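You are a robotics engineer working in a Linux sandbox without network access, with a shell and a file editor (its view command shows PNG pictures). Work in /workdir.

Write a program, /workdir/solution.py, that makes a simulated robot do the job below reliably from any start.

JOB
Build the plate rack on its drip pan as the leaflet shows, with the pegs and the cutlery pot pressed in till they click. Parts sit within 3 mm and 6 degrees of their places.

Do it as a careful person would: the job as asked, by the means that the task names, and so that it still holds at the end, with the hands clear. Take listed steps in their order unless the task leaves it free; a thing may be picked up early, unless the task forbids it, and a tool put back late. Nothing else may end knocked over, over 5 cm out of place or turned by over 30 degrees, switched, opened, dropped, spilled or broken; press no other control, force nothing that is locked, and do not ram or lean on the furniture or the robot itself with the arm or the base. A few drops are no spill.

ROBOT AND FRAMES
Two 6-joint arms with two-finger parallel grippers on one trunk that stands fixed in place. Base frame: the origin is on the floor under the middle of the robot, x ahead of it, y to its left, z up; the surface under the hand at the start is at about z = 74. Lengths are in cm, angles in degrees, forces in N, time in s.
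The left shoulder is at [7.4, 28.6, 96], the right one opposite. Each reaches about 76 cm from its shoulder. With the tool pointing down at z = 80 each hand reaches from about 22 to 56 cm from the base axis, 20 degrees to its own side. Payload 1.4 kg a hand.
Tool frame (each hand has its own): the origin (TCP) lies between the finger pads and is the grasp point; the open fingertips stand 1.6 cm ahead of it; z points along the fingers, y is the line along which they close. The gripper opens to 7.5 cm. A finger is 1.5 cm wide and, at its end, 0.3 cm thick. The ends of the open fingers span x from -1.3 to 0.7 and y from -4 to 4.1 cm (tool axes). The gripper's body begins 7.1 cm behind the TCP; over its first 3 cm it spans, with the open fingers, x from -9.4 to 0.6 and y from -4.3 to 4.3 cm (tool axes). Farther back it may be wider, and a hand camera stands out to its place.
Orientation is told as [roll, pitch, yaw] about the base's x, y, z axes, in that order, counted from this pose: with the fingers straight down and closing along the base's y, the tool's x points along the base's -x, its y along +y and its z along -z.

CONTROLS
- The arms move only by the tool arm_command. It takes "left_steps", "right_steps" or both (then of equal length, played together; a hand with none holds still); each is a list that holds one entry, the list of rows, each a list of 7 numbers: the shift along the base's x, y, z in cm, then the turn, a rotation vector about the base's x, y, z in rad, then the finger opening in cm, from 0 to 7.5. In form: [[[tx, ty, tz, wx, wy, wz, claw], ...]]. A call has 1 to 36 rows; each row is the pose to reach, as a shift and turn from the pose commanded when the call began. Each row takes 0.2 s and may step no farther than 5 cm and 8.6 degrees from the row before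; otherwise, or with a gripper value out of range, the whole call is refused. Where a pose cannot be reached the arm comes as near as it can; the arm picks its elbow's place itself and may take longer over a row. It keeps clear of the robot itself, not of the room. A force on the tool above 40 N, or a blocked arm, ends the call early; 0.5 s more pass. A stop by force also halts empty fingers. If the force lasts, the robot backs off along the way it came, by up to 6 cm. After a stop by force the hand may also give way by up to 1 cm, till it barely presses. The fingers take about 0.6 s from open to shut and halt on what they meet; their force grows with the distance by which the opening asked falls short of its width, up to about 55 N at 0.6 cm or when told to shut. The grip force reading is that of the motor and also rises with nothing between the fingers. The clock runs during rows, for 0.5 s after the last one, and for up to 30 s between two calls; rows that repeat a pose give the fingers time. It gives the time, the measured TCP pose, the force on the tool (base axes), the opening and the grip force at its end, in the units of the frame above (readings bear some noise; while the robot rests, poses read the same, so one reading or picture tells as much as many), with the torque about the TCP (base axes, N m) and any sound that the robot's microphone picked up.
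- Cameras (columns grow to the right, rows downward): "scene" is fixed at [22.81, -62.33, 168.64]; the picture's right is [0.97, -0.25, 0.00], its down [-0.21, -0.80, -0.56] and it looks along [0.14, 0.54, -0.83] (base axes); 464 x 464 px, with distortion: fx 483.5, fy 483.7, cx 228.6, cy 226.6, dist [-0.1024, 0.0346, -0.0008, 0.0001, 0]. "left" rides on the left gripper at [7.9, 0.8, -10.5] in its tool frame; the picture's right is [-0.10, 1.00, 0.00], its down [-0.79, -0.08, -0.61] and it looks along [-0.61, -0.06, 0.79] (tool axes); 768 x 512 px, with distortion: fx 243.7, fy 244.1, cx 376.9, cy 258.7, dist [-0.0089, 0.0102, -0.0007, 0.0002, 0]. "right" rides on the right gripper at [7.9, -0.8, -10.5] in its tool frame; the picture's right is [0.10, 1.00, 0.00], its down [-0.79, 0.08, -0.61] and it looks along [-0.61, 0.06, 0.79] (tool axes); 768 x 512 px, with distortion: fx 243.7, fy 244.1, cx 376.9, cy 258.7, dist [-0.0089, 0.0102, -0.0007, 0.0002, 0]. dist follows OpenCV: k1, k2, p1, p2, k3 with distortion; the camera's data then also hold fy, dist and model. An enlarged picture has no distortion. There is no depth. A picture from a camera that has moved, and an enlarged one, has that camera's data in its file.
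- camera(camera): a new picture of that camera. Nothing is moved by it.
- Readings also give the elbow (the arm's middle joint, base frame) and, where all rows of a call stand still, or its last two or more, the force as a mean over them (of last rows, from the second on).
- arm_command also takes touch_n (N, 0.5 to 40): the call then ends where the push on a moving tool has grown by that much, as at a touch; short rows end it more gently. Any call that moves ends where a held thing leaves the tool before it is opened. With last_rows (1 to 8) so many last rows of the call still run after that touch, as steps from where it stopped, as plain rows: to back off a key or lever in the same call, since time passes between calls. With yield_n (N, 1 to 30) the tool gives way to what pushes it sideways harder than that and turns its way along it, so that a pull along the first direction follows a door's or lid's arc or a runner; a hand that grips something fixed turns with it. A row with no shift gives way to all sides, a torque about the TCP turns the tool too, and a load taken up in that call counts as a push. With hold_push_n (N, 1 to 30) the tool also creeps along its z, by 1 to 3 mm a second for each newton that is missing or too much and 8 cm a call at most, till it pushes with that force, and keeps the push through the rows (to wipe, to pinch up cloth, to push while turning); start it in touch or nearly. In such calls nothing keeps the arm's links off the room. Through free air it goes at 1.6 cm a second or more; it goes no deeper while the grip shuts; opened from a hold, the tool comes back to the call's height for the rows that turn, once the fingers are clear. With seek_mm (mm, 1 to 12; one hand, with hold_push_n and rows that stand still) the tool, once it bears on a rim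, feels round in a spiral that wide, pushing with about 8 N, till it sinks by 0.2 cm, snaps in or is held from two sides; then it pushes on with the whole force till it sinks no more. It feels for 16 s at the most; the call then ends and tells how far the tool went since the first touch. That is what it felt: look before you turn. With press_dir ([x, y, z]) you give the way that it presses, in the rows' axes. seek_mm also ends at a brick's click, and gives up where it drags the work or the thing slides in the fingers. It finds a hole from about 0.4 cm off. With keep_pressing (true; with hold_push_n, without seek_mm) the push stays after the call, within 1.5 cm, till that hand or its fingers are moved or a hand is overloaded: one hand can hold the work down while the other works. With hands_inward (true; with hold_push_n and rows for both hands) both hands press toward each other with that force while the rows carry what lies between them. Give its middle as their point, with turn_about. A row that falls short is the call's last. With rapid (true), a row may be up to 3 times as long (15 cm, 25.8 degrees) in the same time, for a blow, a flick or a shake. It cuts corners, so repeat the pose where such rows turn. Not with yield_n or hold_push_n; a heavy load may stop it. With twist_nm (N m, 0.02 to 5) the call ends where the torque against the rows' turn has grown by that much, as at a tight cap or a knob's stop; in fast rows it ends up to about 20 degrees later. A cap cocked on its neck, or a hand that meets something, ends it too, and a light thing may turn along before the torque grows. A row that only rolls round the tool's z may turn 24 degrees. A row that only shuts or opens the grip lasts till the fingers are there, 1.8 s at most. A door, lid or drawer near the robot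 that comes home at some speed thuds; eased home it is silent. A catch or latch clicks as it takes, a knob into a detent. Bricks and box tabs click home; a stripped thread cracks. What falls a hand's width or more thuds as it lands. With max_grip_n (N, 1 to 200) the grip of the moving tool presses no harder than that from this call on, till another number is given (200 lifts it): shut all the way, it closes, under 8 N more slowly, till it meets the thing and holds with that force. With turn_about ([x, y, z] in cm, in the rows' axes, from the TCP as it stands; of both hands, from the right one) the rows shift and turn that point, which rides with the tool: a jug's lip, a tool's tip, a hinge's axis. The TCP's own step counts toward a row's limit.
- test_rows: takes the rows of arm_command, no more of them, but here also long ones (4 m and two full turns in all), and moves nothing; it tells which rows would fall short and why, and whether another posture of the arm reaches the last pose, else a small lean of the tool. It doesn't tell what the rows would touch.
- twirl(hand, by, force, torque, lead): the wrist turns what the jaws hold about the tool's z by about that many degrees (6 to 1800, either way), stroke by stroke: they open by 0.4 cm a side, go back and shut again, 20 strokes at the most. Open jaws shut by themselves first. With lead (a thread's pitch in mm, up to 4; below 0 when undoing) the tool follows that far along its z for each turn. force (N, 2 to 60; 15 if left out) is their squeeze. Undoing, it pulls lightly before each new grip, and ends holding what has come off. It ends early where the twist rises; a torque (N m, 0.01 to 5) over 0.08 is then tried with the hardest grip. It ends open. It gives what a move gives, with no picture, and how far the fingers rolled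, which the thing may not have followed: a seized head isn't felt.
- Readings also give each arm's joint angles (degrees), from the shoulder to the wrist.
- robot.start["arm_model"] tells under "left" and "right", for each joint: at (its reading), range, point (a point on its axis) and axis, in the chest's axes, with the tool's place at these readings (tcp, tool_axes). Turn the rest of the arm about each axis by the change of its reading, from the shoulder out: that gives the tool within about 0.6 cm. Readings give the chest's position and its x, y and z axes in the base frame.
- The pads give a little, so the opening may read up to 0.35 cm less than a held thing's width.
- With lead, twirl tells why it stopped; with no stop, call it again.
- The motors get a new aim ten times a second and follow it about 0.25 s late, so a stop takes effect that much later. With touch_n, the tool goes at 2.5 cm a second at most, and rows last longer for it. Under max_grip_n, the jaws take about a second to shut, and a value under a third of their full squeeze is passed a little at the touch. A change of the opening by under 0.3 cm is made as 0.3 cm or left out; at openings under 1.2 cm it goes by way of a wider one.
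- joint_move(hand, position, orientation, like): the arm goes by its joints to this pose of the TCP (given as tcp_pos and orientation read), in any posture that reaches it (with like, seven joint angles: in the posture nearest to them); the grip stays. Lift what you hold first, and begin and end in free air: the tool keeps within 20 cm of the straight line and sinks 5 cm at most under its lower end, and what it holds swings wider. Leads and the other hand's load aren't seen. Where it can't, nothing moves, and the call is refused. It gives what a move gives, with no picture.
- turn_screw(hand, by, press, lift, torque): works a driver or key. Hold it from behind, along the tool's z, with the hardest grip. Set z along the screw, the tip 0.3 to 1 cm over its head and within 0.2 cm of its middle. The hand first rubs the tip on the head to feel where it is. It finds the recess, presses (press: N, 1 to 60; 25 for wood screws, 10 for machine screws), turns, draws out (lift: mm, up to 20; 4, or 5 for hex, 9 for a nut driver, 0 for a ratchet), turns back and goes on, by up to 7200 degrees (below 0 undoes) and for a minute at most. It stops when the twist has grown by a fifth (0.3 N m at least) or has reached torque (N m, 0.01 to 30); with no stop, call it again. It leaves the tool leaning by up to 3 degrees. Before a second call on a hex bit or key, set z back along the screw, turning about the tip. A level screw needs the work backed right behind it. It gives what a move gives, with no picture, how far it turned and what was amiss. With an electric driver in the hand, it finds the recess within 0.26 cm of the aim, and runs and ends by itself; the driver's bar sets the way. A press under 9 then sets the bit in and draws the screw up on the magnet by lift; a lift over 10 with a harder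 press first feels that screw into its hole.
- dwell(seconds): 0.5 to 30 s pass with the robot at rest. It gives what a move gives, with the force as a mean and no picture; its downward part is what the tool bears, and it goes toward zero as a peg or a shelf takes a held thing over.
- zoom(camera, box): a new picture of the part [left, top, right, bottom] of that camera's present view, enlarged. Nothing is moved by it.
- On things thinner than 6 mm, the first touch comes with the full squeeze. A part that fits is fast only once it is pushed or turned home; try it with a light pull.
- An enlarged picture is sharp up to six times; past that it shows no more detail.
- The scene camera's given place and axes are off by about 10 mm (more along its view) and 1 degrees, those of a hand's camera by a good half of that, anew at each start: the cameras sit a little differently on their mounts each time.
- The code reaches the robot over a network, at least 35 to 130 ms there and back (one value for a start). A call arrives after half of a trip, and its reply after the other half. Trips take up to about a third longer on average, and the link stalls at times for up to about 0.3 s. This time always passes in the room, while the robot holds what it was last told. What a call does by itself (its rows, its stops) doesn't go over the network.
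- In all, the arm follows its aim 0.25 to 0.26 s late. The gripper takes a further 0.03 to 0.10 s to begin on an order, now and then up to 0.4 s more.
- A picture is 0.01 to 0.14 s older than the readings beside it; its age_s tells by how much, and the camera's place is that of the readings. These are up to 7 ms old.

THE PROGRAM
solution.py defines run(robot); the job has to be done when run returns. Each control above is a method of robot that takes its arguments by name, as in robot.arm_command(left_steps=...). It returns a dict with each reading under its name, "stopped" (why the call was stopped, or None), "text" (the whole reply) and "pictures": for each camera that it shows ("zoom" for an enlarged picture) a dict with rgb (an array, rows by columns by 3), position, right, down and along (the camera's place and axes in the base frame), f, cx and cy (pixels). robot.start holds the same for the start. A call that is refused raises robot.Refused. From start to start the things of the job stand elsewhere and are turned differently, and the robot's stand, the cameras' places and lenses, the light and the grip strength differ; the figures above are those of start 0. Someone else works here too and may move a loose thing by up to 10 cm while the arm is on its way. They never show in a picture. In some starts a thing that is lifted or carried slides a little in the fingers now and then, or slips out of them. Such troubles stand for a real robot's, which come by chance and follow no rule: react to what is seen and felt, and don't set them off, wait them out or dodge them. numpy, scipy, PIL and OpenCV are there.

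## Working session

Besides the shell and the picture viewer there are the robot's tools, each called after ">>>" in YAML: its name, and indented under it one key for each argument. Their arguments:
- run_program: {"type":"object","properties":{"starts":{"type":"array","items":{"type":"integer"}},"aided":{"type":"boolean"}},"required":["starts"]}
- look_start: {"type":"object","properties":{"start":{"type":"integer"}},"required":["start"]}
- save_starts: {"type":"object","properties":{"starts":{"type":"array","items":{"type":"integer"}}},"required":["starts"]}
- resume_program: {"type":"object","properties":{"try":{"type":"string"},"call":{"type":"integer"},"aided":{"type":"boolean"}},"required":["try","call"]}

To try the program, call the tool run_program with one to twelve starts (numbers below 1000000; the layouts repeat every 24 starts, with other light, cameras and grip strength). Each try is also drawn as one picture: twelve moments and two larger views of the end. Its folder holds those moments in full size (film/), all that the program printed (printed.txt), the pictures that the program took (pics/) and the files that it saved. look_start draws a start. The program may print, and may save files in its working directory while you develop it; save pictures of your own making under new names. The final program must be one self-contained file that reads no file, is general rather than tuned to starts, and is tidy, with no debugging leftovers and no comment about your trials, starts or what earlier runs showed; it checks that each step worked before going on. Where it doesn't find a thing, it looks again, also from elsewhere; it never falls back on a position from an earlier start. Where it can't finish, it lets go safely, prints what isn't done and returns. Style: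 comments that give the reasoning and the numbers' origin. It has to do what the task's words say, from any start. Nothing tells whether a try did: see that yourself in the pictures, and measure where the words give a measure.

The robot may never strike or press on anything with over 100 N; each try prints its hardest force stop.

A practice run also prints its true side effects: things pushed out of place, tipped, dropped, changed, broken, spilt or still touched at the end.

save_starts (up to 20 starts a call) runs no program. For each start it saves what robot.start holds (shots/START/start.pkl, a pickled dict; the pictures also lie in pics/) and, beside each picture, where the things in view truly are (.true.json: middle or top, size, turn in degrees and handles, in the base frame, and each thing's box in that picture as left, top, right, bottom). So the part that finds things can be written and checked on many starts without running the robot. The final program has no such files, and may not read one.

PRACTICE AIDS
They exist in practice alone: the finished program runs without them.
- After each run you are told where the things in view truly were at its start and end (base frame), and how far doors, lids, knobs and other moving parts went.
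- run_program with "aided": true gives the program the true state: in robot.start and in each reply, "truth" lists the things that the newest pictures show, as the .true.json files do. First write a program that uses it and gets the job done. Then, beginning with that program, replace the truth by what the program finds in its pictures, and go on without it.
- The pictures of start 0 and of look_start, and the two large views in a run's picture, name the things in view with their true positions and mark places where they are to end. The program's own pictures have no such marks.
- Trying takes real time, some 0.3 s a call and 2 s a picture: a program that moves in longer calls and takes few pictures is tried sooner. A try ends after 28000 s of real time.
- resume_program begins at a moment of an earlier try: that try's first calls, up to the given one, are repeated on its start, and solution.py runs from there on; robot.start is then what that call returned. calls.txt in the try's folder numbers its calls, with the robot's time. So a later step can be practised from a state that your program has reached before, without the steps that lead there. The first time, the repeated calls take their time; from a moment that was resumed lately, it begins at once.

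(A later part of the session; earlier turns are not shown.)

```bash
cd /workdir; cat src/k_rack.py
```

```text
# ---------------------------------------------------------------------------------------------
# Building the rack
# ---------------------------------------------------------------------------------------------

HOVER = 0.45                                  # cm over the mouth at which a part is lined up
CAUGHT = 0.6                                  # cm over its seat from which a pressed part may lift its rail
# Offsets (cm, along and across the view) for further tries at a hole; its chamfer catches 1.5 mm.
TRIES = [(0, 0), (0, 0), (0, 0.16), (0, -0.16), (0.16, 0), (-0.16, 0), (0, 0),
         (0.2, 0.2), (-0.2, -0.2), (0.2, -0.2), (-0.2, 0.2)]
ATTEMPTS = 7                                  # at one place, counting those that a moved or slipped part spoils
TOLERANCE = 0.3                               # cm, from the task
SEATED = 0.33                                 # cm that a seated bar may seem too high; on a lug it is 0.55


class Place:
    """Where a part belongs, as a pose in the pan's frame, and the places that it rests on. It meets
    the mouth of its pocket or hole at `mouth` cm over its seat, with the given points of its own."""

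    def __init__(self, name, kind, local, bases=()):
        self.name, self.kind, self.local, self.bases, self.thing = name, kind, local, bases, None
        self.pressed = len(bases) == 1
        self.mouth, self.points = [(LUG_HEIGHT, [(-8, 0, 0), (8, 0, 0)]), (TENON, [(0, 0, -TENON)]),
                                   (PIN_HEIGHT, [(-PIN_HOLE_X, 0, 0), (PIN_HOLE_X, 0, 0)])][len(bases)]


def leaflet_places(pan, stand):
    """The leaflet's steps 2 to 8 in order. In a row the far pegs go first, so none is reached over."""
    feet = [Place(f"{side} foot", "foot", pose((x, 0, PAN_FLOOR), yawed(90)))
            for side, x in (("left", -PIN_HOLE_X), ("right", PIN_HOLE_X))]
    rails = [Place(f"{row} rail", kind, pose((0, y, PAN_FLOOR + FOOT[2])), feet)
             for row, kind, y in zip(("back", "middle", "front"), ("plain rail", "plain rail", "green rail"), PIN_X[::-1])]
    pressed = []
    for rail, kind, holes in zip(rails + rails[2:], ("long peg", "long peg", "short peg", "pot"),
                                 (PEG_HOLE_X, PEG_HOLE_X, PEG_HOLE_X[:3], PEG_HOLE_X[3:])):
        row = [Place(f"{kind} in hole {PEG_HOLE_X.index(x) + 1} of the {rail.name}", kind, rail.local @ pose((x, 0, RAIL[2])), [rail])
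               for x in holes]
        pressed += sorted(row, key=lambda place: -norm((pan @ place.local)[:3, 3] - stand))
    return feet + rails + pressed


class Job(Bench):
    def __init__(self, robot):
        super().__init__(robot)
        self.slots, self.places, self.doubtful = list(STAND_SLOTS), [], []
        self.trouble = None                      # the last failure, until it has been cleared up
        self.witness, self.caught = None, False  # for the part being fitted: the arm that watches, and whether it is well in
        self.pot.collar = pose((*RING_AT, RING_TOP))

    # -- Where things are and where they go

    def lost(self):
        return [thing for thing in self.kit if thing not in self.world.things and thing not in self.pan.riders]

    def stock(self, kind):
        """The parts of a kind that are to be had, as things or as slots of the stand, with their poses.
        They come in lots by urgency: one that lies loose on the pan is in the way, so it should be the next."""
        loose = [(thing, thing.pose) for thing in self.world.things if thing.kind == kind and thing not in self.pan.riders]
        on_pan = [(thing, frame) for thing, frame in loose if (abs((inv(self.pan.frame) @ frame)[:2, 3]) < PAN_HALF).all()]
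        standing = [(slot, self.stand.frame @ pose((*slot[1], COLLAR_TOP))) for slot in self.slots if slot[0] == kind]
        return [lot for lot in (on_pan, loose, standing) if lot]

    def gather(self, kind=None):
        """Search the table for the things whose places are unknown. What stays hidden is sought
        again, from elsewhere, if it is a fixture or if no other part of this kind is left."""
        for _ in range(3):
            if not any(thing in (self.pan, self.stand) or not thing.sought or thing.kind == kind and not self.stock(kind)
                       for thing in self.lost()):
                return
            views = self.survey()
            for thing in self.lost():
                before, thing.sought = thing.frame, True
                if not self.still_in_collar(thing, views) and find(self.world, thing, views) and thing is self.pan:
                    self.orient_pan(before)
                if thing is self.stand and before is None:
                    review(self.world, views)
        for fixture in set(self.lost()) & {self.pan, self.stand}:
            raise Failed(f"the {fixture.kind} cannot be found")

    def still_in_collar(self, thing, views):
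        if thing.collar is None or self.stand in self.lost():
            return False
        before = self.world.state()
        self.world.spawn(thing, self.stand, thing.collar, spread(0.04, 1))
        shown = [(self.world.see(thing, view, firm=True), thing.last_fit is not None) for view in replay(views)]
        if sum(seen for seen, _ in shown) < max(3, sum(expected for _, expected in shown) / 2):
            self.world.revert(before)
        return thing in self.world.things

    def orient_pan(self, before):
        """The pan looks the same both ways round. The green rail goes on the side of the arm that
        fetches the short pegs, or stays where it is, and what was built rides along."""
        ways = [self.pan.frame, self.pan.frame @ pose(rotation=yawed(180))]
        holes = [(x, PIN_X[0], 0) for x in PEG_HOLE_X[:3]]
        self.pan.frame = min(ways, key=lambda way: -way[:3, 0] @ before[:3, 0] if self.pan.riders
                             else norm(apply(way, holes) - self.arms[1].linkage.base).max())
        for rider in self.pan.riders:
            self.world.spawn(rider, self.pan, inv(before) @ rider.frame, spread((0.12, 0.12, 0.02), 0.4))

    def stays_on_board(self, frame, roll):
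        """Whether a pot that lies at this pose can roll so many cm either way and keep its weight over the board."""
        local = inv(self.stand.frame) @ frame
        weights = apply(local, POT_HEIGHT / 3 * UP) + np.outer((-roll, roll), np.cross(local[:3, 2], UP))
        return (abs(weights[:, :2]) < BOARD[:2] / 2 - 0.5).all()

    def secure_pot(self):
        """A pot that lies on the board rolls by about 1 cm while the pegs are drawn. From the edge
        it would drop off and run on, perhaps off the table, so it is first laid farther in."""
        pot, how = self.pot, HANDLING["pot"]
        self.gather()
        if pot.holder:
            return self.set_down(pot)
        if pot in self.lost() or pot.frame[2, 3] < ON_SOMETHING + POT_RADIUS or self.stays_on_board(pot.frame, 2.5):
            return
        room, axis = self.room(without=pot), np.linspace(POT_RADIUS - TENON, POT_HEIGHT - 1, 5)[:, None] * UP
        spots = [pose((x, y, 0)) @ pot.frame for x, y in shifts(12, 1)]
        spots = [spot for spot in spots if self.stays_on_board(spot, 4)
                 and room.distance(apply(spot, axis) + UP).min() > POT_RADIUS + 0.7]
        for spot, arm in itertools.product(spots[:30], self.arms[::-1]):
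            costs, spins = stances(arm, room, "pot", pot.frame, how.grasps)
            costs += stances(arm, room, "pot", spot, how.grasps)[0] + how.carrying
            if costs.min() < 2 * HAND_OVER:
                self.pick(arm, pot, (spins @ how.grasps)[costs.argmin()])
                pot.origin = spot
                self.set_down(pot)
                return self.confirm(arm, WIDE, pot)

    def goal(self, place, height=0.0):
        """The pose for a part at this height over its seat, going by the parts that it rests on."""
        asked = [base.thing.frame @ inv(base.local) @ place.local for base in place.bases] or [self.pan.frame @ place.local]
        frame = asked[0]
        if len(asked) == 2:
            left, right = (apply(frame, point) for frame, point in zip(asked, place.points))
            frame = pose((left + right) / 2, yawed(yaw_of(right - left)))
        return raised(aligned(frame, 2, UP), height)

    def offsets(self, place, thing):
        return apply(thing.pose, place.points) - apply(self.goal(place), place.points)

    def height(self, place, thing):
        return self.offsets(place, thing)[:, 2].max()

    # -- Getting a part into a hand that can fit it

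    def finishing(self, place, without=None):
        """For each arm, the cost of fitting a part with each grasp."""
        how, room = HANDLING[place.kind], self.room(without=without)
        return {arm: stances(arm, room, place.kind, self.goal(place), how.grasps, pressed=place.pressed)[0] + how.fitting
                for arm in self.arms}

    def best_of(self, place, lot):
        """The arm, the part and the grasp that serve this place best, or None."""
        how, options = HANDLING[place.kind], []
        finish = self.finishing(place, lot[0][0] if len(lot) == 1 else None)
        for arm, (source, frame) in itertools.product(self.arms, lot):
            costs, spins = stances(arm, self.room(), place.kind, frame, how.grasps)
            options += [(costs[k] + how.carrying[k], finish[arm][k], arm, source, spins[k] @ how.grasps[k])
                        for k in np.flatnonzero(np.isfinite(costs))]
        # Plans with a hand-over take long to work out, so only the easiest grasps are followed up.
        options.sort(key=lambda option: option[0])
        best = min(options, key=lambda option: sum(option[:2]), default=(np.inf, np.inf))
        for batch, again, beyond in ((options[:8], False, 2 * HAND_OVER), (options[8:30], False, np.inf), (options[:8], True, np.inf)):
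            for cost, _, arm, source, grasp in batch:
                if sum(best[:2]) >= beyond:
                    rest = self.onward(arm, place.kind, grasp, finish, again)[0]
                    best = min(best, (cost, rest, arm, source, grasp), key=lambda option: sum(option[:2]))
        return best[2:] if np.isfinite(best[1]) else None

    def choose(self, place):
        for lot in self.stock(place.kind):
            best = self.best_of(place, lot)
            if best:
                arm, source, grasp = best
                return arm, source if isinstance(source, Thing) else self.single_out(source), grasp
        raise Failed(f"no hand can bring a {place.kind} to its place")

    def single_out(self, slot):
        """A peg that is about to be taken becomes a thing of its own."""
        self.slots.remove(slot)
        self.stand.shape = stand_shape(self.slots)
        peg = Thing(slot[0])
        peg.collar = pose((*slot[1], COLLAR_TOP))
        self.kit.append(peg)
        return self.world.spawn(peg, self.stand, peg.collar, spread(0.04, 1))

    def fetch(self, place):
        """A part for this place, held so that it can be fitted, and its frame turned to suit."""
        thing = next((thing for thing in self.world.things if thing.holder), None)
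        if thing and thing.kind != place.kind:
            self.set_down(thing)
        if not thing or not thing.holder:
            arm, thing, grasp = self.choose(place)
            self.pick(arm, thing, grasp)
        how = HANDLING[place.kind]
        for _ in range(3):
            grasp = inv(thing.frame)
            (cost,), (spin,) = stances(thing.holder, self.room(), place.kind, self.goal(place), grasp[None], 0.5, place.pressed)
            cost, passed = cost if how.fits(grasp) else np.inf, np.inf
            if cost > 2 * HAND_OVER:
                passed, meeting, theirs = self.onward(thing.holder, place.kind, grasp, self.finishing(place), np.isinf(cost))
            if cost < passed:
                thing.frame = thing.frame @ inv(spin)
                return thing
            if np.isinf(passed):
                break
            self.pass_over(thing, meeting, theirs)
        self.set_down(thing)
        raise Failed(f"the {place.kind} could not be brought to its place as it was held")

    # -- Fitting it

    def post_witness(self, place, thing):
        """The holder's camera can't tell how far off a pressed part is or how it leans toward it, so the other
        hand's camera watches from the side: from as low and as square to the first as gives a clear view."""
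        arm, other, seat = thing.holder, self.other(thing.holder), self.goal(place)
        target, tools = seat[:3, 3] + 3 * UP, []
        for aside, lean, distance in itertools.product(range(-42, 43, 7), (12, 22, 32, 42, 50), (24, 29, 35)):
            tool = tool_pose((0, 0, 0), yaw_of(target - other.linkage.base) + aside, lean)
            tools.append(pose(target - apply(tool @ other.mount, distance * unit(np.array(AFAR_RAY)))) @ tool)
        tools, work = np.array(tools), seat @ inv(thing.frame)
        aim = arm.linkage.chain(pushing_aims(arm, work, FORCES[-2], seat[:3, 3]))[0]
        room = self.room(*[arm_solid(arm, tool, arm.width) for tool in (arm.tool, work, aim, backed(work, BACK))])
        cost = strain(other, tools) / 4 + 2 * tightness(room.clearance(other, tools, hand_balls(FULL_OPEN)) - 2)
        points = apply(seat, [(x, y, z) for x, y in ((0.7, 0), (-0.7, 0), (0, 0.7), (0, -0.7)) for z in (0.1, 0.6, 1.5, 3, 5)])
        solids = self.world.solids((thing, arm, other)) + [(arm.shape, inv(work))]
        for k in np.flatnonzero(np.isfinite(cost)):
            eye = (tools[k] @ other.mount)[:3, 3]
            shown = 1 - np.any([solid.hides(apply(back, points), apply(back, eye)) for solid, back in solids], 0).mean()
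            square = abs(np.cross(unit(target - eye), unit((target - arm.eye[:3, 3]) * [1, 1, 0]))[2])
            cost[k] += norm(target - eye) / 60 - 3 * shown ** 2 * square
        other.opening = FULL_OPEN
        return other if any(self.reaches(other, tools[k]) for k in np.argsort(cost)[:5] if np.isfinite(cost[k])) else None

    def look_at(self, place, thing):
        """Look at the part together with what it goes on. Once it is well in its hole, neither can have strayed."""
        if self.caught:
            self.look(thing.holder, framing(thing))
        else:
            self.confirm(thing.holder, framing(thing), thing, self.pan, *[base.thing for base in place.bases if place.pressed])
        if self.witness:
            self.look(self.witness, AFAR, [] if self.caught else [thing])
        self.caught = self.caught or place.pressed and self.height(place, thing) < CAUGHT

    def line_up(self, place, thing, aside):
        """Bring the part over the mouth, by sight. Each step lands 0.6 mm off by chance, so the demand eases."""
        for within in (0.07, 0.1, 0.1, 0.12, 0.15, 0.2):
            self.look_at(place, thing)
            over = pose(aside) @ self.goal(place, place.mouth + HOVER)
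            if norm((apply(thing.pose, place.points) - apply(over, place.points)) * [1, 1, 0.25]).max() < within:
                return
            thing.holder.steer(over @ inv(thing.frame))

    def lower(self, place, thing, aside):
        """Tells whether the part went in: a loose one to its seat, a pressed one past the mouth."""
        self.descend(thing, pose(aside) @ self.goal(place, place.mouth - 0.5), place.mouth + 0.5)
        self.look_at(place, thing)
        if place.pressed:
            return thing.holder.clicks > 0 or self.height(place, thing) < place.mouth - 0.1
        return abs(self.offsets(place, thing)[:, 2]).max() < SEATED

    def press(self, place, thing, aside):
        """Push harder and harder, keeping the part upright over its hole, and tell whether it clicked.
        On the rim a hard push would twist it out of the fingers, so that waits till the tenon is in."""
        arm = thing.holder

        def push(force, height):
            arm.push(pose(aside) @ self.goal(place, height) @ inv(thing.frame), force, thing.pose[:3, 3])

        try:
            for force in FORCES:
                if arm.clicks or not self.caught and self.height(place, thing) > place.mouth - min(0.35, force / 70):
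                    break
                push(force, self.height(place, thing))
                arm.unsettle(0.7, 2)
                if not arm.clicks:
                    self.world.loosen([thing], between_pads(thing, spread((0.05, 0.02, 0.05), (0.2, 1.5, 0.2))))
                    self.look_at(place, thing)
        except Failed as trouble:
            print(f"{place.name}: {trouble}")
        push(0, 0 if arm.clicks else self.height(place, thing))
        return arm.clicks > 0

    def back_off(self, place, thing):
        """The part stood on the rim. That tells how far from the camera it is, which pictures tell poorly."""
        arm, offsets = thing.holder, self.offsets(place, thing)
        point, short = apply(thing.pose, place.points)[offsets[:, 2].argmax()], place.mouth - offsets[:, 2].max()
        self.world.loosen([thing], between_pads(thing, SLIDE / 16))
        if abs(short) < 0.6 and not self.witness:
            self.world.assume(thing, place.bases[0].thing if place.pressed else self.pan, point, [short], 0.08 ** 2, axes=[2])
        self.jostle()
        arm.steer(raised(arm.tool, place.mouth + HOVER - self.offsets(place, thing)[:, 2].min()))

    def jostle(self):
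        """A touch may have moved the pan, the rack in its pockets, and each part within its play."""
        self.world.loosen([self.pan, *self.pan.riders], spread((0.04, 0.04, 0), (0, 0, 0.15)))
        if self.pan.riders:
            self.world.loosen(self.pan.riders, spread((0.06, 0.06, 0), (0, 0, 0.15)))
        for rider in self.pan.riders:
            self.world.loosen([rider], spread((0.025, 0.025, 0.01), 0.08))

    def fit(self, place, thing):
        arm, held = thing.holder, inv(thing.frame)
        inward = unit((arm.linkage.base - self.goal(place)[:3, 3]) * [1, 1, 0])
        above = [pose(back * inward) @ self.goal(place, up) @ held for up, back in ((7, 0), (7, 3), (6, 6), (4.5, 2))]
        start = self.first_free(arm, above, 1.5)
        arm.tried.append(self.goal(place) @ held)
        self.travel(arm, self.goal(place, LIFT) @ held if start is None else start)
        self.confirm(arm, WIDE, thing, self.pan)
        if len(self.pan.riders) > 2:
            self.rule_out_lookalikes(self.pan)
        self.witness = self.post_witness(place, thing) if place.pressed else None
        if self.witness:
            self.look(self.witness, AFAR, [thing])
        self.travel(arm, self.goal(place, place.mouth + HOVER + 0.1) @ inv(thing.frame), 1.5)
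        arm.clicks, self.caught = 0, False
        for along, across in TRIES:
            aside = yawed(yaw_of(thing.pose[:3, 3] - arm.eye[:3, 3])) @ [along, across, 0]
            if self.caught:  # it stays in its hole, and is rocked a little for the next push
                done = self.press(place, thing, aside)
            else:
                self.line_up(place, thing, aside)
                done = self.lower(place, thing, aside) and (not place.pressed or self.press(place, thing, np.zeros(3)))
            if done:
                break
            if not self.caught:
                self.back_off(place, thing)
        else:
            if not self.caught:
                raise Failed(f"the {place.name} does not go in")
            self.doubtful.append(place)
        try:
            self.let_go(thing)
        finally:
            self.jostle()
            if place.pressed:
                self.fasten(place, thing)
        if not place.pressed:
            self.accept(place, thing, arm)

    def lies_within(self, place, thing, limit):
        miss = self.offsets(place, thing)
        return abs(miss[:, 2]).max() < limit and norm(miss).max() < limit + 0.15

    def overlook(self, arm, *watched):
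        """Look at the rack from above, on this arm's side. Returns what showed."""
        toward = (self.pan.frame[:3, 3] - arm.linkage.base) * [1, 1, 0]
        self.park(self.other(arm))
        tool = self.first_free(arm, [tool_pose(self.pan.frame[:3, 3] - back * unit(toward) + up * UP, yaw_of(toward), lean)
                                     for up in (17, 24) for back, lean in ((5, 12), (10, 25), (0, 0), (15, 35))], 2.5)
        return self.look(arm, WIDE, watched) if tool is not None and self.reaches(arm, tool) else []

    def accept(self, place, thing, arm):
        """A loose part that is seen to lie in its place rides with the pan from now on."""
        self.confirm(arm, WIDE, thing)
        for looker in (self.other(arm), arm):
            if not self.lies_within(place, thing, 0.22):  # one picture tells heights poorly
                self.world.loosen([thing], spread(0.15, 0.3))
                self.overlook(looker, thing)
        if not self.lies_within(place, thing, SEATED):
            raise Failed(f"the {place.name} is not seated")
        play = in_axes(thing.frame) @ spread((0.12, 0.1, 0.04), (0.3, 0.15, 0.6)) @ in_axes(thing.frame).T
        self.world.assume(thing, self.pan, thing.frame[:3, 3], gap(self.goal(place), thing.frame), play)
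        self.pan.riders.append(thing)
        place.thing = thing

    def fasten(self, place, thing):
        """A part that has clicked in is one piece with its rail. It may lean a few degrees, so only its foot is looked for."""
        rail = place.bases[0]
        self.world.forget(thing)
        self.kit.remove(thing)
        rail.thing.shape = rail.thing.shape.bearing(thing.shape, *(inv(rail.local) @ place.local)[:3, 3], RAIL[2] + 2)
        place.thing = thing

    # -- The whole

    def recover(self, trouble, put_back):
        """Get the hands clear, and give up on the places of what has gone missing or left a hand."""
        lost = [thing for thing in getattr(trouble, "things", ()) if not thing.holder]
        for arm in self.arms:
            load = self.held(arm)
            if load and HANDLING[load.kind].fills(arm.width):
                self.world.loosen([load], between_pads(load, 4 * SLIDE))
            elif load:
                lost.append(load)
        for thing in {self.pan if thing in self.pan.riders else thing for thing in lost}:
            self.lose(thing)
        for arm in sorted(self.arms, key=lambda arm: self.held(arm) is not None):
            arm.load = np.zeros(6)
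            if not self.held(arm) and arm.opening < 1:
                arm.grip(min(FULL_OPEN, arm.width + 2))
            room, balls = self.surroundings(arm)
            if room.clearance(arm, arm.tool[None], balls)[0] < 2 or arm.tool[2, 3] < TABLE_Z + 18:
                arm.line(raised(arm.tool, LIFT) if self.held(arm) else backed(arm.tool, BACK))
        for load in filter(None, map(self.held, self.arms if put_back else ())):
            self.set_down(load)

    def insist(self, name, action, times):
        """Try an action up to so many times, clearing up after each failure. Tells whether it worked.
        A part that keeps failing is put back, to be looked at and taken anew."""
        for count in range(times):
            try:
                if self.trouble:
                    self.recover(self.trouble, put_back=count % 3 == 0)
                    self.trouble = None
                action()
                return True
            except (Failed, self.arms[0].robot.Refused) as error:
                self.trouble = error
                print(f"{name}: {error}")
        return False

    def plan(self):
        self.gather()
        self.places = leaflet_places(self.pan.frame, self.arms[1].linkage.base)

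    def fill(self, place):
        if not place.thing:
            self.gather(place.kind)
            self.fit(place, self.fetch(place))
        for arm in self.arms:
            arm.tried = []

    def build(self):
        """The whole job up to the last part; tells whether all of them are in."""
        if not self.insist("looking round", self.plan, 3):
            return False
        self.insist("securing the pot", self.secure_pot, 3)
        return all(self.insist(place.name, lambda: self.fill(place), ATTEMPTS) for place in self.places)

    def clear_off(self):
        """Set down what is still held and take the hands away."""
        for load in filter(None, map(self.held, self.arms)):
            self.set_down(load)
        for arm in self.arms:
            self.park(arm)

    def inspect(self):
        """From both sides: does each part show in its place, with the hands off?"""
        shown = set()
        for arm in self.arms:
            self.jostle()
            seen = self.overlook(arm, self.pan)
            shown.update(place for place in self.places if seen and self.sits(place, seen))
            self.park(arm)
        self.doubtful = [place for place in self.places if place not in shown or place in self.doubtful]

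    def sits(self, place, seen):
        if not place.pressed:
            return place.thing in seen and norm(self.offsets(place, place.thing)).max() < TOLERANCE
        part = Thing(place.kind, self.goal(place))
        fit = self.view.fit(self.world.outline(self.view, part), part.frame, spread(0.05, 2))
        return fit is not None and fit.support > ENOUGH


def run(robot):
    job = Job(robot)
    built = job.build()
    if not job.insist("clearing off", job.clear_off, 3):
        print("Not done: the hands could not be taken clear.")
    if not built:
        print("Not done:", ", ".join(place.name for place in job.places if not place.thing) or "the whole rack")
    elif not job.insist("the last look", job.inspect, 2) or job.doubtful:
        print("All parts were fitted, but not seen in place at the end:", ", ".join(place.name for place in job.doubtful) or "the rack")
    else:
        print("The rack is built.")
```

```bash
cd /workdir; cat src/a_geom.py src/c_shapes.py src/d_view.py
```

```text
import itertools
import math

import cv2
import numpy as np
from scipy import ndimage
from scipy.linalg import block_diag
from scipy.sparse.csgraph import dijkstra
from scipy.spatial.distance import cdist
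from scipy.spatial.transform import Rotation

# ---------------------------------------------------------------------------------------------
# Poses are 4 x 4 matrices (cm). A step is a shift and a rotation vector (rad), six numbers.
# ---------------------------------------------------------------------------------------------

UP = np.array([0.0, 0.0, 1.0])
FINGERS_DOWN = np.diag([-1.0, 1.0, -1.0])  # the tool's axes at orientation [0, 0, 0]


def pose(position=(0, 0, 0), rotation=None):
    out = np.eye(4)
    out[:3, 3] = position
    if rotation is not None:
        out[:3, :3] = rotation
    return out


def turn(vector):
    return cv2.Rodrigues(np.array(vector, float))[0]


def yawed(degrees):
    return turn([0, 0, math.radians(degrees)])


def yaw_of(vector):
    return math.degrees(math.atan2(vector[1], vector[0]))


def wrap(degrees, period=360):
    return (degrees + period / 2) % period - period / 2


def norm(vector):
    return np.linalg.norm(vector, axis=-1)


def unit(vector):
    return vector / (norm(vector)[..., None] + 1e-12)


def angle_between(a, b):
    return math.degrees(math.atan2(norm(np.cross(a, b)), np.dot(a, b)))


def inv(frame):
    return pose(-frame[:3, :3].T @ frame[:3, 3], frame[:3, :3].T)


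def apply(frame, points):
    return np.asarray(points, float) @ frame[:3, :3].T + frame[:3, 3]


def raised(frame, height):
    return pose(height * UP) @ frame


def nudged(frame, step):
    """The frame shifted and turned about its own origin, in its parent's axes."""
    return pose(frame[:3, 3] + step[:3], turn(step[3:]) @ frame[:3, :3])


def gap(frame, start):
    """The step that nudged() needs to get from start to frame."""
    return np.r_[frame[:3, 3] - start[:3, 3], Rotation.from_matrix(frame[:3, :3] @ start[:3, :3].T).as_rotvec()]


def aligned(frame, axis, direction):
    """The frame turned the shortest way till its axis number `axis` has this direction."""
    pivot = unit(np.cross(frame[:3, axis], direction))
    return nudged(frame, np.r_[0, 0, 0, pivot * math.radians(angle_between(frame[:3, axis], direction))])


def carried(lever):
    """The matrix that takes a small step of a rigid body at one point to the point `lever` away."""
    out = np.eye(6)
    out[:3, 3:] = np.cross(np.eye(3), lever).T
    return out


def in_axes(frame):
    """The matrix that takes a step from the frame's axes to its parent's."""
    return block_diag(frame[:3, :3], frame[:3, :3])


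def spread(shift, degrees):
    """Covariance of a step from its standard deviations, one for all axes or one for each."""
    return np.diag(np.r_[np.broadcast_to(shift, 3), np.radians(np.broadcast_to(degrees, 3))] ** 2)


def tool_pose(position, heading, lean):
    """Fingers closing level, the camera looking toward `heading`, and the fingers swung from
    straight down toward that heading by `lean` (degrees)."""
    return pose(position, yawed(heading) @ turn([0, -math.radians(lean), 0]) @ FINGERS_DOWN)


# ---------------------------------------------------------------------------------------------
# The kit. Sizes (cm) are measured on enlarged hand-camera pictures. A part's frame has z up as
# the part sits in the rack, x along its length, and its origin in the face that it rests on.
# ---------------------------------------------------------------------------------------------

TABLE_Z = 74.0
BOARD = np.array([25.9, 31.9, 0.8])      # the board that the pegs stand on
PAN_HALF, PAN_RIM, PAN_FLOOR, PAN_CORNER = np.array([15.77, 11.08]), 1.37, 0.4, 1.6
LUG_HEIGHT = 0.55                        # three lugs in each corner take a foot's end: middles, half sizes
LUGS = [((10.46, 7.55), (0.15, 1.0)), ((13.54, 7.55), (0.15, 1.0)), ((12.0, 9.82), (1.0, 0.15))]
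FOOT = np.array([18.95, 2.37, 2.2])
PIN_X, PIN_RADIUS, PIN_HEIGHT = (-6.8, 0.0, 6.8), 0.4, 1.5
RAIL = np.array([28.0, 2.8, 1.78])
PIN_HOLE_X, PEG_HOLE_X, HOLE_RADIUS, POT_HOLE_RADIUS = 12.0, (-7.5, -2.5, 2.5, 7.5), 0.48, 0.8
PEG_RADIUS, CAP_RADIUS, CAP_HEIGHT, TENON_RADIUS, TENON = 0.65, 0.83, 1.1, 0.4, 1.2
CHAMFER = 0.15                           # on the ends of pins and tenons
PEG_HEIGHT = {"long peg": 10.5, "short peg": 6.4}
POT_RADIUS, POT_HEIGHT, POT_WALL, STUB_RADIUS = 2.9, 8.4, 0.2, 0.73
COLLAR_RADIUS, COLLAR_TOP = 0.99, 2.12
RING_AT, RING_RADIUS, RING_TOP = (0.0, -10.0), 2.3, 2.2
STAND_SLOTS = ([("long peg", (x, y)) for y in (12.5, 6.25) for x in (-9, -3, 3, 9)]
               + [("short peg", (x, 0)) for x in (-9, -3, 3)])


def stroke(points, outward, shade=0, mark=0, spacing=0.4):
    """Outline rows along a run of points: point, tangent, outward direction, shade and mark.

    shade is +1 where the inside is darker, -1 where it is lighter and 0 where that is open.
    mark is 1 on the features that tell a part from its neighbours and from shadows."""
    points = np.asarray(points, float)
    run = np.r_[0, np.cumsum(norm(np.diff(points, axis=0)))]
    count = max(2, round(run[-1] / spacing))
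    at = (np.arange(count) + 0.5) * run[-1] / count
    piece = np.searchsorted(run, at) - 1
    tangent = unit(np.diff(points, axis=0))[piece]
    outward = np.cross(tangent, UP) if outward is None else np.tile(outward, (count, 1))
    return np.c_[points[piece] + tangent * (at - run[piece])[:, None], tangent, outward, np.tile([shade, mark], (count, 1))]


def circle(x, y, z, radius, shade=0, mark=1):
    angle = np.linspace(0, math.tau, max(14, int(radius * 16)), endpoint=False)
    outward = np.c_[np.cos(angle), np.sin(angle), 0 * angle]
    return np.c_[[x, y, z] + radius * outward, np.cross(UP, outward), outward, np.tile([shade, mark], (len(angle), 1))]


def moved_rows(frame, rows):
    return np.c_[apply(frame, rows[:, :3]), rows[:, 3:6] @ frame[:3, :3].T, rows[:, 6:9] @ frame[:3, :3].T, rows[:, 9:]]


class Shape:
    """Boxes (middle, size), upright rods (x, y, bottom, top, radius) and lines that show on them.
    Plain boxes, and all above the ceiling, are in the way but give no outline."""

    def __init__(self, boxes=(), rods=(), lines=(), plain=(), ceiling=np.inf):
        self.boxes, self.rods, self.lines, self.plain = list(boxes), list(rods), list(lines), list(plain)
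        self.ceiling = ceiling
        solids = [(*middle, *np.divide(size, 2), 0) for middle, size in self.boxes + self.plain]
        solids += [(x, y, (low + high) / 2, r, r, (high - low) / 2, 1) for x, y, low, high, r in self.rods]
        solids = np.reshape(solids, (-1, 7))
        self.middles, self.halves, self.round = solids[:, :3], solids[:, 3:6], solids[:, 6] > 0
        self.low, self.high = (self.middles - self.halves).min(0), (self.middles + self.halves).max(0)

    def bearing(self, other, x, y, z, ceiling=np.inf):
        """This shape with another one, made of rods and lines, standing on it."""
        rods = [np.add(rod, (x, y, z, z, 0)) for rod in other.rods]
        lines = [moved_rows(pose((x, y, z)), rows) for rows in other.lines]
        return Shape(self.boxes, self.rods + rods, self.lines + lines, self.plain, ceiling)

    def outline(self, eye):
        """The rows of all edges that face the eye."""
        rows = list(self.lines)
        for middle, half in zip(self.middles[:len(self.boxes)], self.halves):
            for axis, a, b in ((0, 1, 2), (1, 2, 0), (2, 0, 1)):
                for sa, sb in itertools.product((-1, 1), repeat=2):
                    if half[axis] > 0.5 and (sa * (eye - middle)[a] > half[a] or sb * (eye - middle)[b] > half[b]):
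                        corner, run = np.zeros(3), np.zeros(3)
                        corner[[a, b]], run[axis] = (sa, sb), half[axis] - 0.1
                        rows.append(stroke([middle + corner * half - run, middle + corner * half + run], corner))
        for x, y, low, high, radius in self.rods:
            toward = math.atan2(eye[1] - y, eye[0] - x)
            aside = math.acos(radius / max(radius, math.hypot(eye[0] - x, eye[1] - y)))
            for angle in (toward - aside, toward + aside) if high - low > 0.5 else ():
                outward = np.array([math.cos(angle), math.sin(angle), 0])
                ends = [[x, y, low + 0.15], [x, y, high - 0.15]] + radius * outward
                rows.append(stroke(ends, outward, mark=high - low < 2, spacing=min(0.4, (high - low) / 6)))
        rows = np.vstack(rows)
        return rows[rows[:, 2] < self.ceiling]

    def hides(self, points, eye, shrink=0.06):
        """Which of the points lie behind one of the solids, shrunk a little, as seen from the eye."""
        start, ray, half = points[:, None] - self.middles, (eye - points)[:, None] + 1e-9, self.halves - shrink
        near, far = (-half - start) / ray, (half - start) / ray
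        enter, leave = np.minimum(near, far).max(-1), np.maximum(near, far).min(-1)
        closest = -(start * ray)[..., :2].sum(-1) / (ray ** 2)[..., :2].sum(-1)
        closest = np.clip(closest, np.maximum(enter, 0), leave)
        through = ~self.round | (norm((start + closest[..., None] * ray)[..., :2]) < half[:, 0])
        return ((enter < leave) & (leave > 0) & (enter < 1) & through).any(1)

    def distance(self, points):
        off = np.abs(points[:, None] - self.middles)
        off[:, self.round, :2] = norm(off[:, self.round, :2])[..., None] * [1, 0]
        off -= self.halves
        return (norm(np.maximum(off, 0)) + np.minimum(off.max(-1), 0)).min(-1)

    def balls(self):
        """Rows of x, y, z and radius along each solid's longest axis, as thick as the solid."""
        rows = []
        for middle, half in zip(self.middles, self.halves):
            radius = np.sort(half)[1]
            run = np.eye(3)[half.argmax()] * (half.max() - 0.6 * radius)
            count = int(2 * half.max() / max(radius, 0.6)) + 1 if half.min() > 0.2 else 0
            rows.append(np.linspace((*(middle - run), radius), (*(middle + run), radius), count))
        return np.vstack(rows)


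class Balls:
    """A solid made of balls, given as rows of x, y, z and radius."""

    def __init__(self, rows):
        self.middles, self.radii = rows[:, :3], rows[:, 3]
        self.low, self.high = self.middles.min(0), self.middles.max(0)

    def hides(self, points, eye):
        """Which of the points lie behind a ball, widened by 3.5 mm to close the gaps between the balls."""
        ray = unit(eye - points)
        along = (self.middles @ ray.T).T - (points * ray).sum(1, keepdims=True)
        return ((along > 0) & (cdist(points, self.middles, "sqeuclidean") - along ** 2 < (self.radii + 0.35) ** 2)).any(1)

    def distance(self, points):
        return (cdist(points, self.middles) - self.radii).min(1)


def block(size):
    return (0, 0, size[2] / 2), size


def pan_shape():
    angle = np.linspace(0, math.tau, 32, endpoint=False) + math.pi / 32
    way = np.c_[np.cos(angle), np.sin(angle)]
    rim = np.c_[(PAN_HALF - PAN_CORNER) * np.sign(way) + PAN_CORNER * way, np.full(32, PAN_RIM)]
    walls = [block([*2 * PAN_HALF, PAN_FLOOR])]
    for sign in (-1, 1):
        walls.append(((sign * (PAN_HALF[0] - 0.3), 0, 0.65), (0.5, 2 * PAN_HALF[1] - 1, 1.3)))
        walls.append(((0, sign * (PAN_HALF[1] - 0.3), 0.65), (2 * PAN_HALF[0] - 1, 0.5, 1.3)))
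    ring = np.array([(1, 1), (-1, 1), (-1, -1), (1, -1), (1, 1)])
    lugs = [stroke(np.c_[corner * middle + ring * half, [PAN_FLOOR + LUG_HEIGHT] * 5], None, shade=-1, spacing=0.5)
            for corner in ring[:4] for middle, half in LUGS]
    return Shape(lines=[stroke(np.r_[rim, rim[:1]], None, shade=-1, mark=1), *lugs], plain=walls)


def rail_shape(last_radius):
    holes = [(x, HOLE_RADIUS) for x in (-PIN_HOLE_X, PIN_HOLE_X) + PEG_HOLE_X[:3]] + [(PEG_HOLE_X[3], last_radius)]
    return Shape([block(RAIL)], lines=[circle(x, 0, RAIL[2], radius, shade=1) for x, radius in holes])


def peg_shape(height, cap):
    rods = [(0, 0, -TENON, 0, TENON_RADIUS), (0, 0, 0, height - cap, PEG_RADIUS)]
    lines = [circle(0, 0, -TENON + CHAMFER, TENON_RADIUS), circle(0, 0, 0, PEG_RADIUS)]
    if cap:
        rods.append((0, 0, height - cap, height, CAP_RADIUS))
        lines.append(circle(0, 0, height - cap, CAP_RADIUS))
    return Shape(rods=rods, lines=lines + [circle(0, 0, height, CAP_RADIUS if cap else PEG_RADIUS)])


def pot_shape():
    bevel = 0.33
    return Shape(rods=[(0, 0, -TENON, 0, STUB_RADIUS), (0, 0, 0, bevel, POT_RADIUS - POT_WALL), (0, 0, bevel, POT_HEIGHT, POT_RADIUS)],
                 lines=[circle(0, 0, -TENON + 0.08, STUB_RADIUS), circle(0, 0, 0, STUB_RADIUS),
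                        circle(0, 0, 0, POT_RADIUS - POT_WALL, mark=0), circle(0, 0, bevel, POT_RADIUS, mark=0),
                        circle(0, 0, POT_HEIGHT, POT_RADIUS, mark=0), circle(0, 0, POT_HEIGHT, POT_RADIUS - POT_WALL, shade=1)])


def stand_shape(slots):
    """The peg board with its collars, the pot's ring, and pegs in the given slots."""
    shape = Shape([block(BOARD)],
                  [(x, y, BOARD[2], COLLAR_TOP, COLLAR_RADIUS) for _, (x, y) in STAND_SLOTS]
                  + [(*RING_AT, BOARD[2], RING_TOP, RING_RADIUS)],
                  [circle(x, y, z, radius, shade) for _, (x, y) in STAND_SLOTS for z, radius, shade in (
                      (BOARD[2], COLLAR_RADIUS, 1), (COLLAR_TOP, COLLAR_RADIUS, 0), (COLLAR_TOP, HOLE_RADIUS, 1))]
                  + [circle(*RING_AT, RING_TOP, RING_RADIUS)])
    for kind, (x, y) in slots:
        shape = shape.bearing(SHAPES[kind], x, y, COLLAR_TOP)
    return shape


SHAPES = {
    "pan": pan_shape(),
    "foot": Shape([block(FOOT)], [(x, 0, FOOT[2], FOOT[2] + PIN_HEIGHT - CHAMFER, PIN_RADIUS) for x in PIN_X],
                  [circle(x, 0, FOOT[2] + z, PIN_RADIUS) for x in PIN_X for z in (0, PIN_HEIGHT - CHAMFER)]),
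    "plain rail": rail_shape(HOLE_RADIUS),
    "green rail": rail_shape(POT_HOLE_RADIUS),
    "long peg": peg_shape(PEG_HEIGHT["long peg"], 0),
    "short peg": peg_shape(PEG_HEIGHT["short peg"], CAP_HEIGHT),
    "pot": pot_shape(),
}
SHAPES["stand"] = stand_shape(STAND_SLOTS)
# The robot's own chest plate with the posts of its arms, in the base frame.
CHEST = Shape(rods=[(6, y, 85, 100, 5.5) for y in (-30, 30)], plain=[((0, 0, 82.5), (32.4, 90, 6.4))])

# A finger's silhouette as the hand camera sees it (tool axes, y from the finger's inner face):
# down the back edge, across the tip and up the outer front edge.
FINGER = np.array([(-3.1, 0, -2.1), (-0.64, 0, 1.21), (0.6, 0, 1.21), (0.6, 0.25, 1.21), (0.6, 0.47, 0),
                   (0.6, 0.75, -1.5), (0.6, 1.59, -3.5)])


def finger_outline(opening):
    sides = [(FINGER + [0, opening / 2, 0]) * [1, sign, 1] for sign in (-1, 1)]
    return np.vstack([stroke(side[part], np.multiply(outward, [1, sign, 1]), shade=1, mark=1, spacing=0.2)
                      for side, sign in zip(sides, (-1, 1))
                      for part, outward in ((slice(0, 3), (0, -1, 0)), (slice(2, 4), (0, 0, 1)), (slice(3, 7), (0, 1, 0)))])


def hand_balls(opening):
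    """The hand as rows of x, y, z and radius in the tool's frame. A finger is a wedge that widens
    toward -x; behind the palm come the motor, the camera's bracket and the camera."""
    finger = np.vstack([
        np.linspace((0.45, 0.15, 1.4, 0.2), (0.2, 0.4, -1.5, 0.4), 5),
        np.linspace((0.0, 0.6, -2.6, 0.6), (-0.6, 1.25, -5.8, 1.25), 3),
        np.linspace((-0.4, 0.15, 1.4, 0.2), (-3.0, 0.4, -1.5, 0.45), 6),
        np.linspace((-4.0, 0.6, -2.8, 0.65), (-8.4, 1.2, -6.0, 1.25), 4),
        [(-1.4, 0.4, -1.4, 0.45), (-2.0, 0.8, -3.4, 0.8), (-3.6, 1.25, -5.6, 1.25)]]) + [0, opening / 2, 0, 0]
    palm = [(x, y, -8.0, 1.35) for x in (-8.4, -5.8, -3.2, -0.7) for y in (-3.2, -1.1, 1.1, 3.2)]
    return np.vstack([finger, finger * [1, -1, 1, 1], palm,
                      np.linspace((-4.4, 0, -11.5, 3.1), (-4.4, 0, -17.5, 3.3), 3),
                      np.linspace((0.0, 0, -11.5, 1.1), (6.0, 0, -11.5, 1.1), 4), [(8.5, 0, -11.3, 2.4)]])


# ---------------------------------------------------------------------------------------------
# Pictures, and fitting outlines to their edges
# ---------------------------------------------------------------------------------------------

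EDGE_BINS = 8          # directions that edges are sorted into
EDGE_WORTH = 40        # the errors along an outline are alike, so it counts as this many points at most
SWELL = 0.04           # cm by which shading and blur may make a whole outline seem wider or narrower
DICE = np.random.default_rng(0)


def camera_pose(picture):
    axes = np.column_stack([picture["right"], picture["down"], picture["along"]])
    return pose(picture["position"], Rotation.from_matrix(axes).as_matrix())


def edge_bins(normals):
    return np.round(np.arctan2(normals[:, 1], normals[:, 0]) * EDGE_BINS / math.pi).astype(int) % EDGE_BINS


class Fit:
    """How a part lies in a picture: the step from where it was expected, that step's covariance and
    chi-square, how well each outline point met an edge (0 to 1), and which of the points are marks."""

    def __init__(self, step, cov, surprise, met, marked):
        self.step, self.cov, self.surprise, self.met, self.marked = step, cov, surprise, met, marked
        self.support, self.score = met.mean(), met @ (1 + marked)
        self.marks = met[marked].mean() if marked.sum() > 8 else self.support


class View:
    """An enlarged (hence undistorted) picture and the pose `eye` of the camera that took it."""

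    def __init__(self, picture, eye):
        self.rgb, self.eye = np.ascontiguousarray(picture["rgb"], np.uint8), eye
        self.f, self.centre = float(picture["f"]), np.array([picture["cx"], picture["cy"]], float) - 0.33
        self.size = np.array(self.rgb.shape[1::-1])
        # Hue counts more than lightness, because shadows draw edges in lightness alone.
        lab = cv2.cvtColor(self.rgb.astype(np.float32) / 255, cv2.COLOR_RGB2Lab) * np.float32([1, 1.5, 1.5])
        self.lab = cv2.GaussianBlur(lab, (0, 0), 0.9)
        grain = max(0.1, float(np.median(norm(self.lab[::4, 2::4] - self.lab[::4, :-2:4]))) / 2)
        self.faint = 2.5 * grain + 0.3  # the contrast at which an edge counts half
        self.covered = np.zeros(self.rgb.shape[:2], np.uint8)
        self.maps, self.arm, self.q = {}, None, None

    def pixels(self, local):
        """Where points given in the camera's frame show."""
        return self.centre + self.f * local[..., :2] / np.maximum(local[..., 2:], 0.1)

    def project(self, points):
        return self.pixels(apply(inv(self.eye), points))

    def on_level(self, pixels, z):
        """The points at height z that show at these pixels."""
        flat = (np.asarray(pixels, float) - self.centre) / self.f
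        ray = np.concatenate([flat, np.ones_like(flat[..., :1])], -1) @ self.eye[:3, :3].T
        return self.eye[:3, 3] + ray * ((z - self.eye[2, 3]) / np.minimum(ray[..., 2:], -1e-3))

    def cover_gripper(self, mount, opening, margin):
        """Mask the fingers and the palm; mount is the camera's pose in the tool's frame."""
        finger = np.r_[FINGER, [(0.6, 2.7, -6.3), (0.6, 0, -6.3), (-7, 0, -4.3)]] + [0, opening / 2, 0]
        palm = [(0.8, y, z) for y in (-5, 5) for z in (-5.3, -9)]
        self.covered[:] = 0
        for part in (finger, finger * [1, -1, 1], palm):
            corners = apply(inv(mount), part)
            corners = np.concatenate([corners + [dx, dy, 0] for dx in (-margin, margin) for dy in (-margin, margin)])
            cv2.fillConvexPoly(self.covered, cv2.convexHull(self.pixels(corners).astype(np.int32)), 1)

    def shows(self, pixels, margin=3):
        inside = ((pixels >= margin) & (pixels < self.size - 1 - margin)).all(-1)
        at = np.where(inside[..., None], pixels, 0).astype(int)
        return inside & (self.covered[at[..., 1], at[..., 0]] == 0)

    def sample(self, pixels, image):
        flat = pixels.reshape(len(pixels), -1, 2).astype(np.float32)
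        values = cv2.remap(image, flat, None, cv2.INTER_LINEAR, borderMode=cv2.BORDER_REPLICATE)
        return values.reshape(pixels.shape[:-1] + values.shape[2:])

    def lay_out(self, rows, frame):
        """For outline rows of a part at this pose: their pixels, outward normals, pixels per cm,
        and the pixels' shift with a step of the part."""
        seen = inv(self.eye) @ frame
        local = apply(seen, rows[:, :3])
        at, depth = self.pixels(local), np.maximum(local[:, 2:], 0.1)
        normal = unit(self.pixels(local + 0.01 * rows[:, 3:6] @ seen[:3, :3].T) - at)[:, ::-1] * [1, -1]
        outward = self.pixels(local + 0.01 * rows[:, 6:9] @ seen[:3, :3].T) - at
        normal *= np.where((normal * outward).sum(1) < 0, -1, 1)[:, None]
        shift = (self.eye[:3, :2].T - (local[:, :2] / depth)[..., None] * self.eye[:3, 2]) * (self.f / depth)[..., None]
        lever = rows[:, :3] @ frame[:3, :3].T
        return at, normal, self.f / depth[:, 0], np.concatenate([shift, np.cross(lever[:, None], shift)], -1)

    def edge_maps(self, reach):
        """At half size, for each direction: how good an edge (0 to 255) there is within `reach` pixels."""
        if not self.maps:
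            small = cv2.resize(self.lab, None, fx=0.5, fy=0.5, interpolation=cv2.INTER_AREA)
            gx, gy = cv2.Sobel(small, -1, 1, 0, scale=1 / 12), cv2.Sobel(small, -1, 0, 1, scale=1 / 12)
            xx, xy, yy = (gx * gx).sum(2), (gx * gy).sum(2), (gy * gy).sum(2)
            angles = np.arange(EDGE_BINS) * math.pi / EDGE_BINS
            across = np.sqrt(np.abs([c * c * xx + 2 * c * s * xy + s * s * yy
                                     for c, s in zip(np.cos(angles).tolist(), np.sin(angles).tolist())]))
            contrast = np.maximum(0, across - 1.5 * np.roll(across, EDGE_BINS // 2, 0))
            self.maps[0] = np.uint8(255 * contrast / (contrast + self.faint) * (self.covered[::2, ::2] == 0))
        if reach not in self.maps:
            disc = cv2.getStructuringElement(cv2.MORPH_ELLIPSE, (2 * (reach // 3) + 1,) * 2)
            self.maps[reach] = np.array([cv2.GaussianBlur(cv2.dilate(layer, disc), (0, 0), reach / 5)
                                         for layer in self.maps[0]])
        return self.maps[reach]

    def search(self, rows, frame, prior):
        """The step, drawn from the prior covariance, that lays the outline best on the edges.
        Many are tried on blurred edges, then the best are varied on ever sharper ones."""
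        rows = rows[::len(rows) // 160 + 1]
        at, normal, _, shift = self.lay_out(rows, frame)
        stiffness, root = np.einsum("nij,nik->jk", shift, shift) / len(rows), np.linalg.cholesky(prior)
        widths = np.sqrt(np.abs(np.linalg.eigvalsh(root.T @ stiffness @ root)))
        if widths.max() < 1.5:
            return np.zeros(6)
        bins = edge_bins(normal)
        reach = next((r for r in (2, 4, 8) if np.maximum(1, 3 * widths / r).prod() < 3000), 16)
        count = int(min(6000, 100 + 2 * np.maximum(1, 3 * widths / reach).prod()))
        steps, weights = 1.3 * DICE.standard_normal((count, 6)) @ root.T, 1 + rows[:, 10]
        steps[0] = 0
        while True:
            maps = self.edge_maps(reach)
            x, y = ((at[:, k] + steps @ shift[:, k].T + 0.5).clip(0, self.size[k] - 1).astype(int) // 2 for k in (0, 1))
            score = maps[bins, y, x] @ weights / (255 * weights.sum())
            score -= 0.002 * (np.linalg.solve(root, steps.T) ** 2).sum(0)
            best = steps[np.argsort(-score)[:30]]
            if reach == 1:
                return best[0]
            reach //= 2
            near = np.linalg.cholesky(np.linalg.inv(np.linalg.inv(prior) + stiffness / (0.7 * reach) ** 2))
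            steps = np.r_[best, np.repeat(best, 30, 0) + DICE.standard_normal((900, 6)) @ near.T]

    def edges_near(self, at, normal, shade, reach):
        """The offsets along the normals and the strengths (0 to 1) of the three best edges near each point."""
        offsets = np.arange(-reach - 2, reach + 3)
        across = at[:, None] + offsets[:, None] * normal[:, None]
        aside = np.array([-1.2, 0, 1.2])[:, None] * (normal[:, ::-1] * [1, -1])[:, None]
        profile = self.sample(across[:, :, None] + aside[:, None], self.lab).mean(2)
        slope = (profile[:, 2:] - profile[:, :-2]) / 2
        contrast = np.where(shade[:, None] == 0, norm(slope), np.maximum(1e-3, slope[..., 0] * shade[:, None]))
        before, middle, after = contrast[:, :-2], contrast[:, 1:-1], contrast[:, 2:]
        peak = middle / (middle + self.faint) * ((middle > before) & (middle >= after) & self.shows(across[:, 2:-2]))
        exact = offsets[2:-2] + 0.5 * (after - before) / np.maximum(2 * middle - before - after, 1e-6)
        best = np.argsort(-peak, axis=1)[:, :3]
        peak = np.take_along_axis(peak, best, 1)
        return np.take_along_axis(exact, best, 1) * (peak > 0), peak * (peak > 0.3)

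    def fit(self, outline, frame, prior, vague=np.zeros((0, 6))):
        """Fit a part that is expected at `frame`; outline(frame) gives its visible rows. The outline's swell
        and the `vague` steps are further unknowns, so that small faults of the outline don't pass for moves."""
        rows = outline(frame)
        if len(rows) < 15:
            return None
        extra, doubt = np.zeros(1 + len(vague)), np.linalg.inv(block_diag(prior, SWELL ** 2, np.eye(len(vague))))
        step = np.r_[self.search(rows, frame, prior), extra]
        for reach in (6, 3):
            start = np.r_[step[:6], extra]
            rows = outline(nudged(frame, step[:6]))
            if len(rows) < 15:
                return None
            at, normal, scale, shift = self.lay_out(rows, nudged(frame, step[:6]))
            slope = np.einsum("ni,nij->nj", normal, shift)
            slope = np.c_[slope, scale, slope @ vague.T]
            noise = np.hypot(0.5, 0.02 * scale)  # half a pixel, and 0.2 mm for the shapes' bevels
            offsets, strengths = self.edges_near(at, normal, rows[:, 9], round(reach * np.median(noise)) + 1)
            for blur in np.geomspace(reach / 2, 1, 5):
                miss = (offsets - (slope @ (step - start))[:, None]) / (blur * noise[:, None])
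                weight = strengths ** 2 * np.exp(-0.5 * miss ** 2)
                weight *= min(1.0, EDGE_WORTH / len(rows)) / (weight.sum(1, keepdims=True) + 0.05)
                scaled = slope / (blur * noise[:, None])
                cov = np.linalg.inv(doubt + scaled.T @ (scaled * weight.sum(1)[:, None]))
                step = step + cov @ (scaled.T @ (weight * miss).sum(1) - doubt @ step)
        met = (strengths * np.exp(-0.5 * (miss / 1.5) ** 2)).max(1)
        return Fit(step[:6], cov[:6, :6], step[:6] @ doubt[:6, :6] @ step[:6], met, rows[:, 10] > 0)
```

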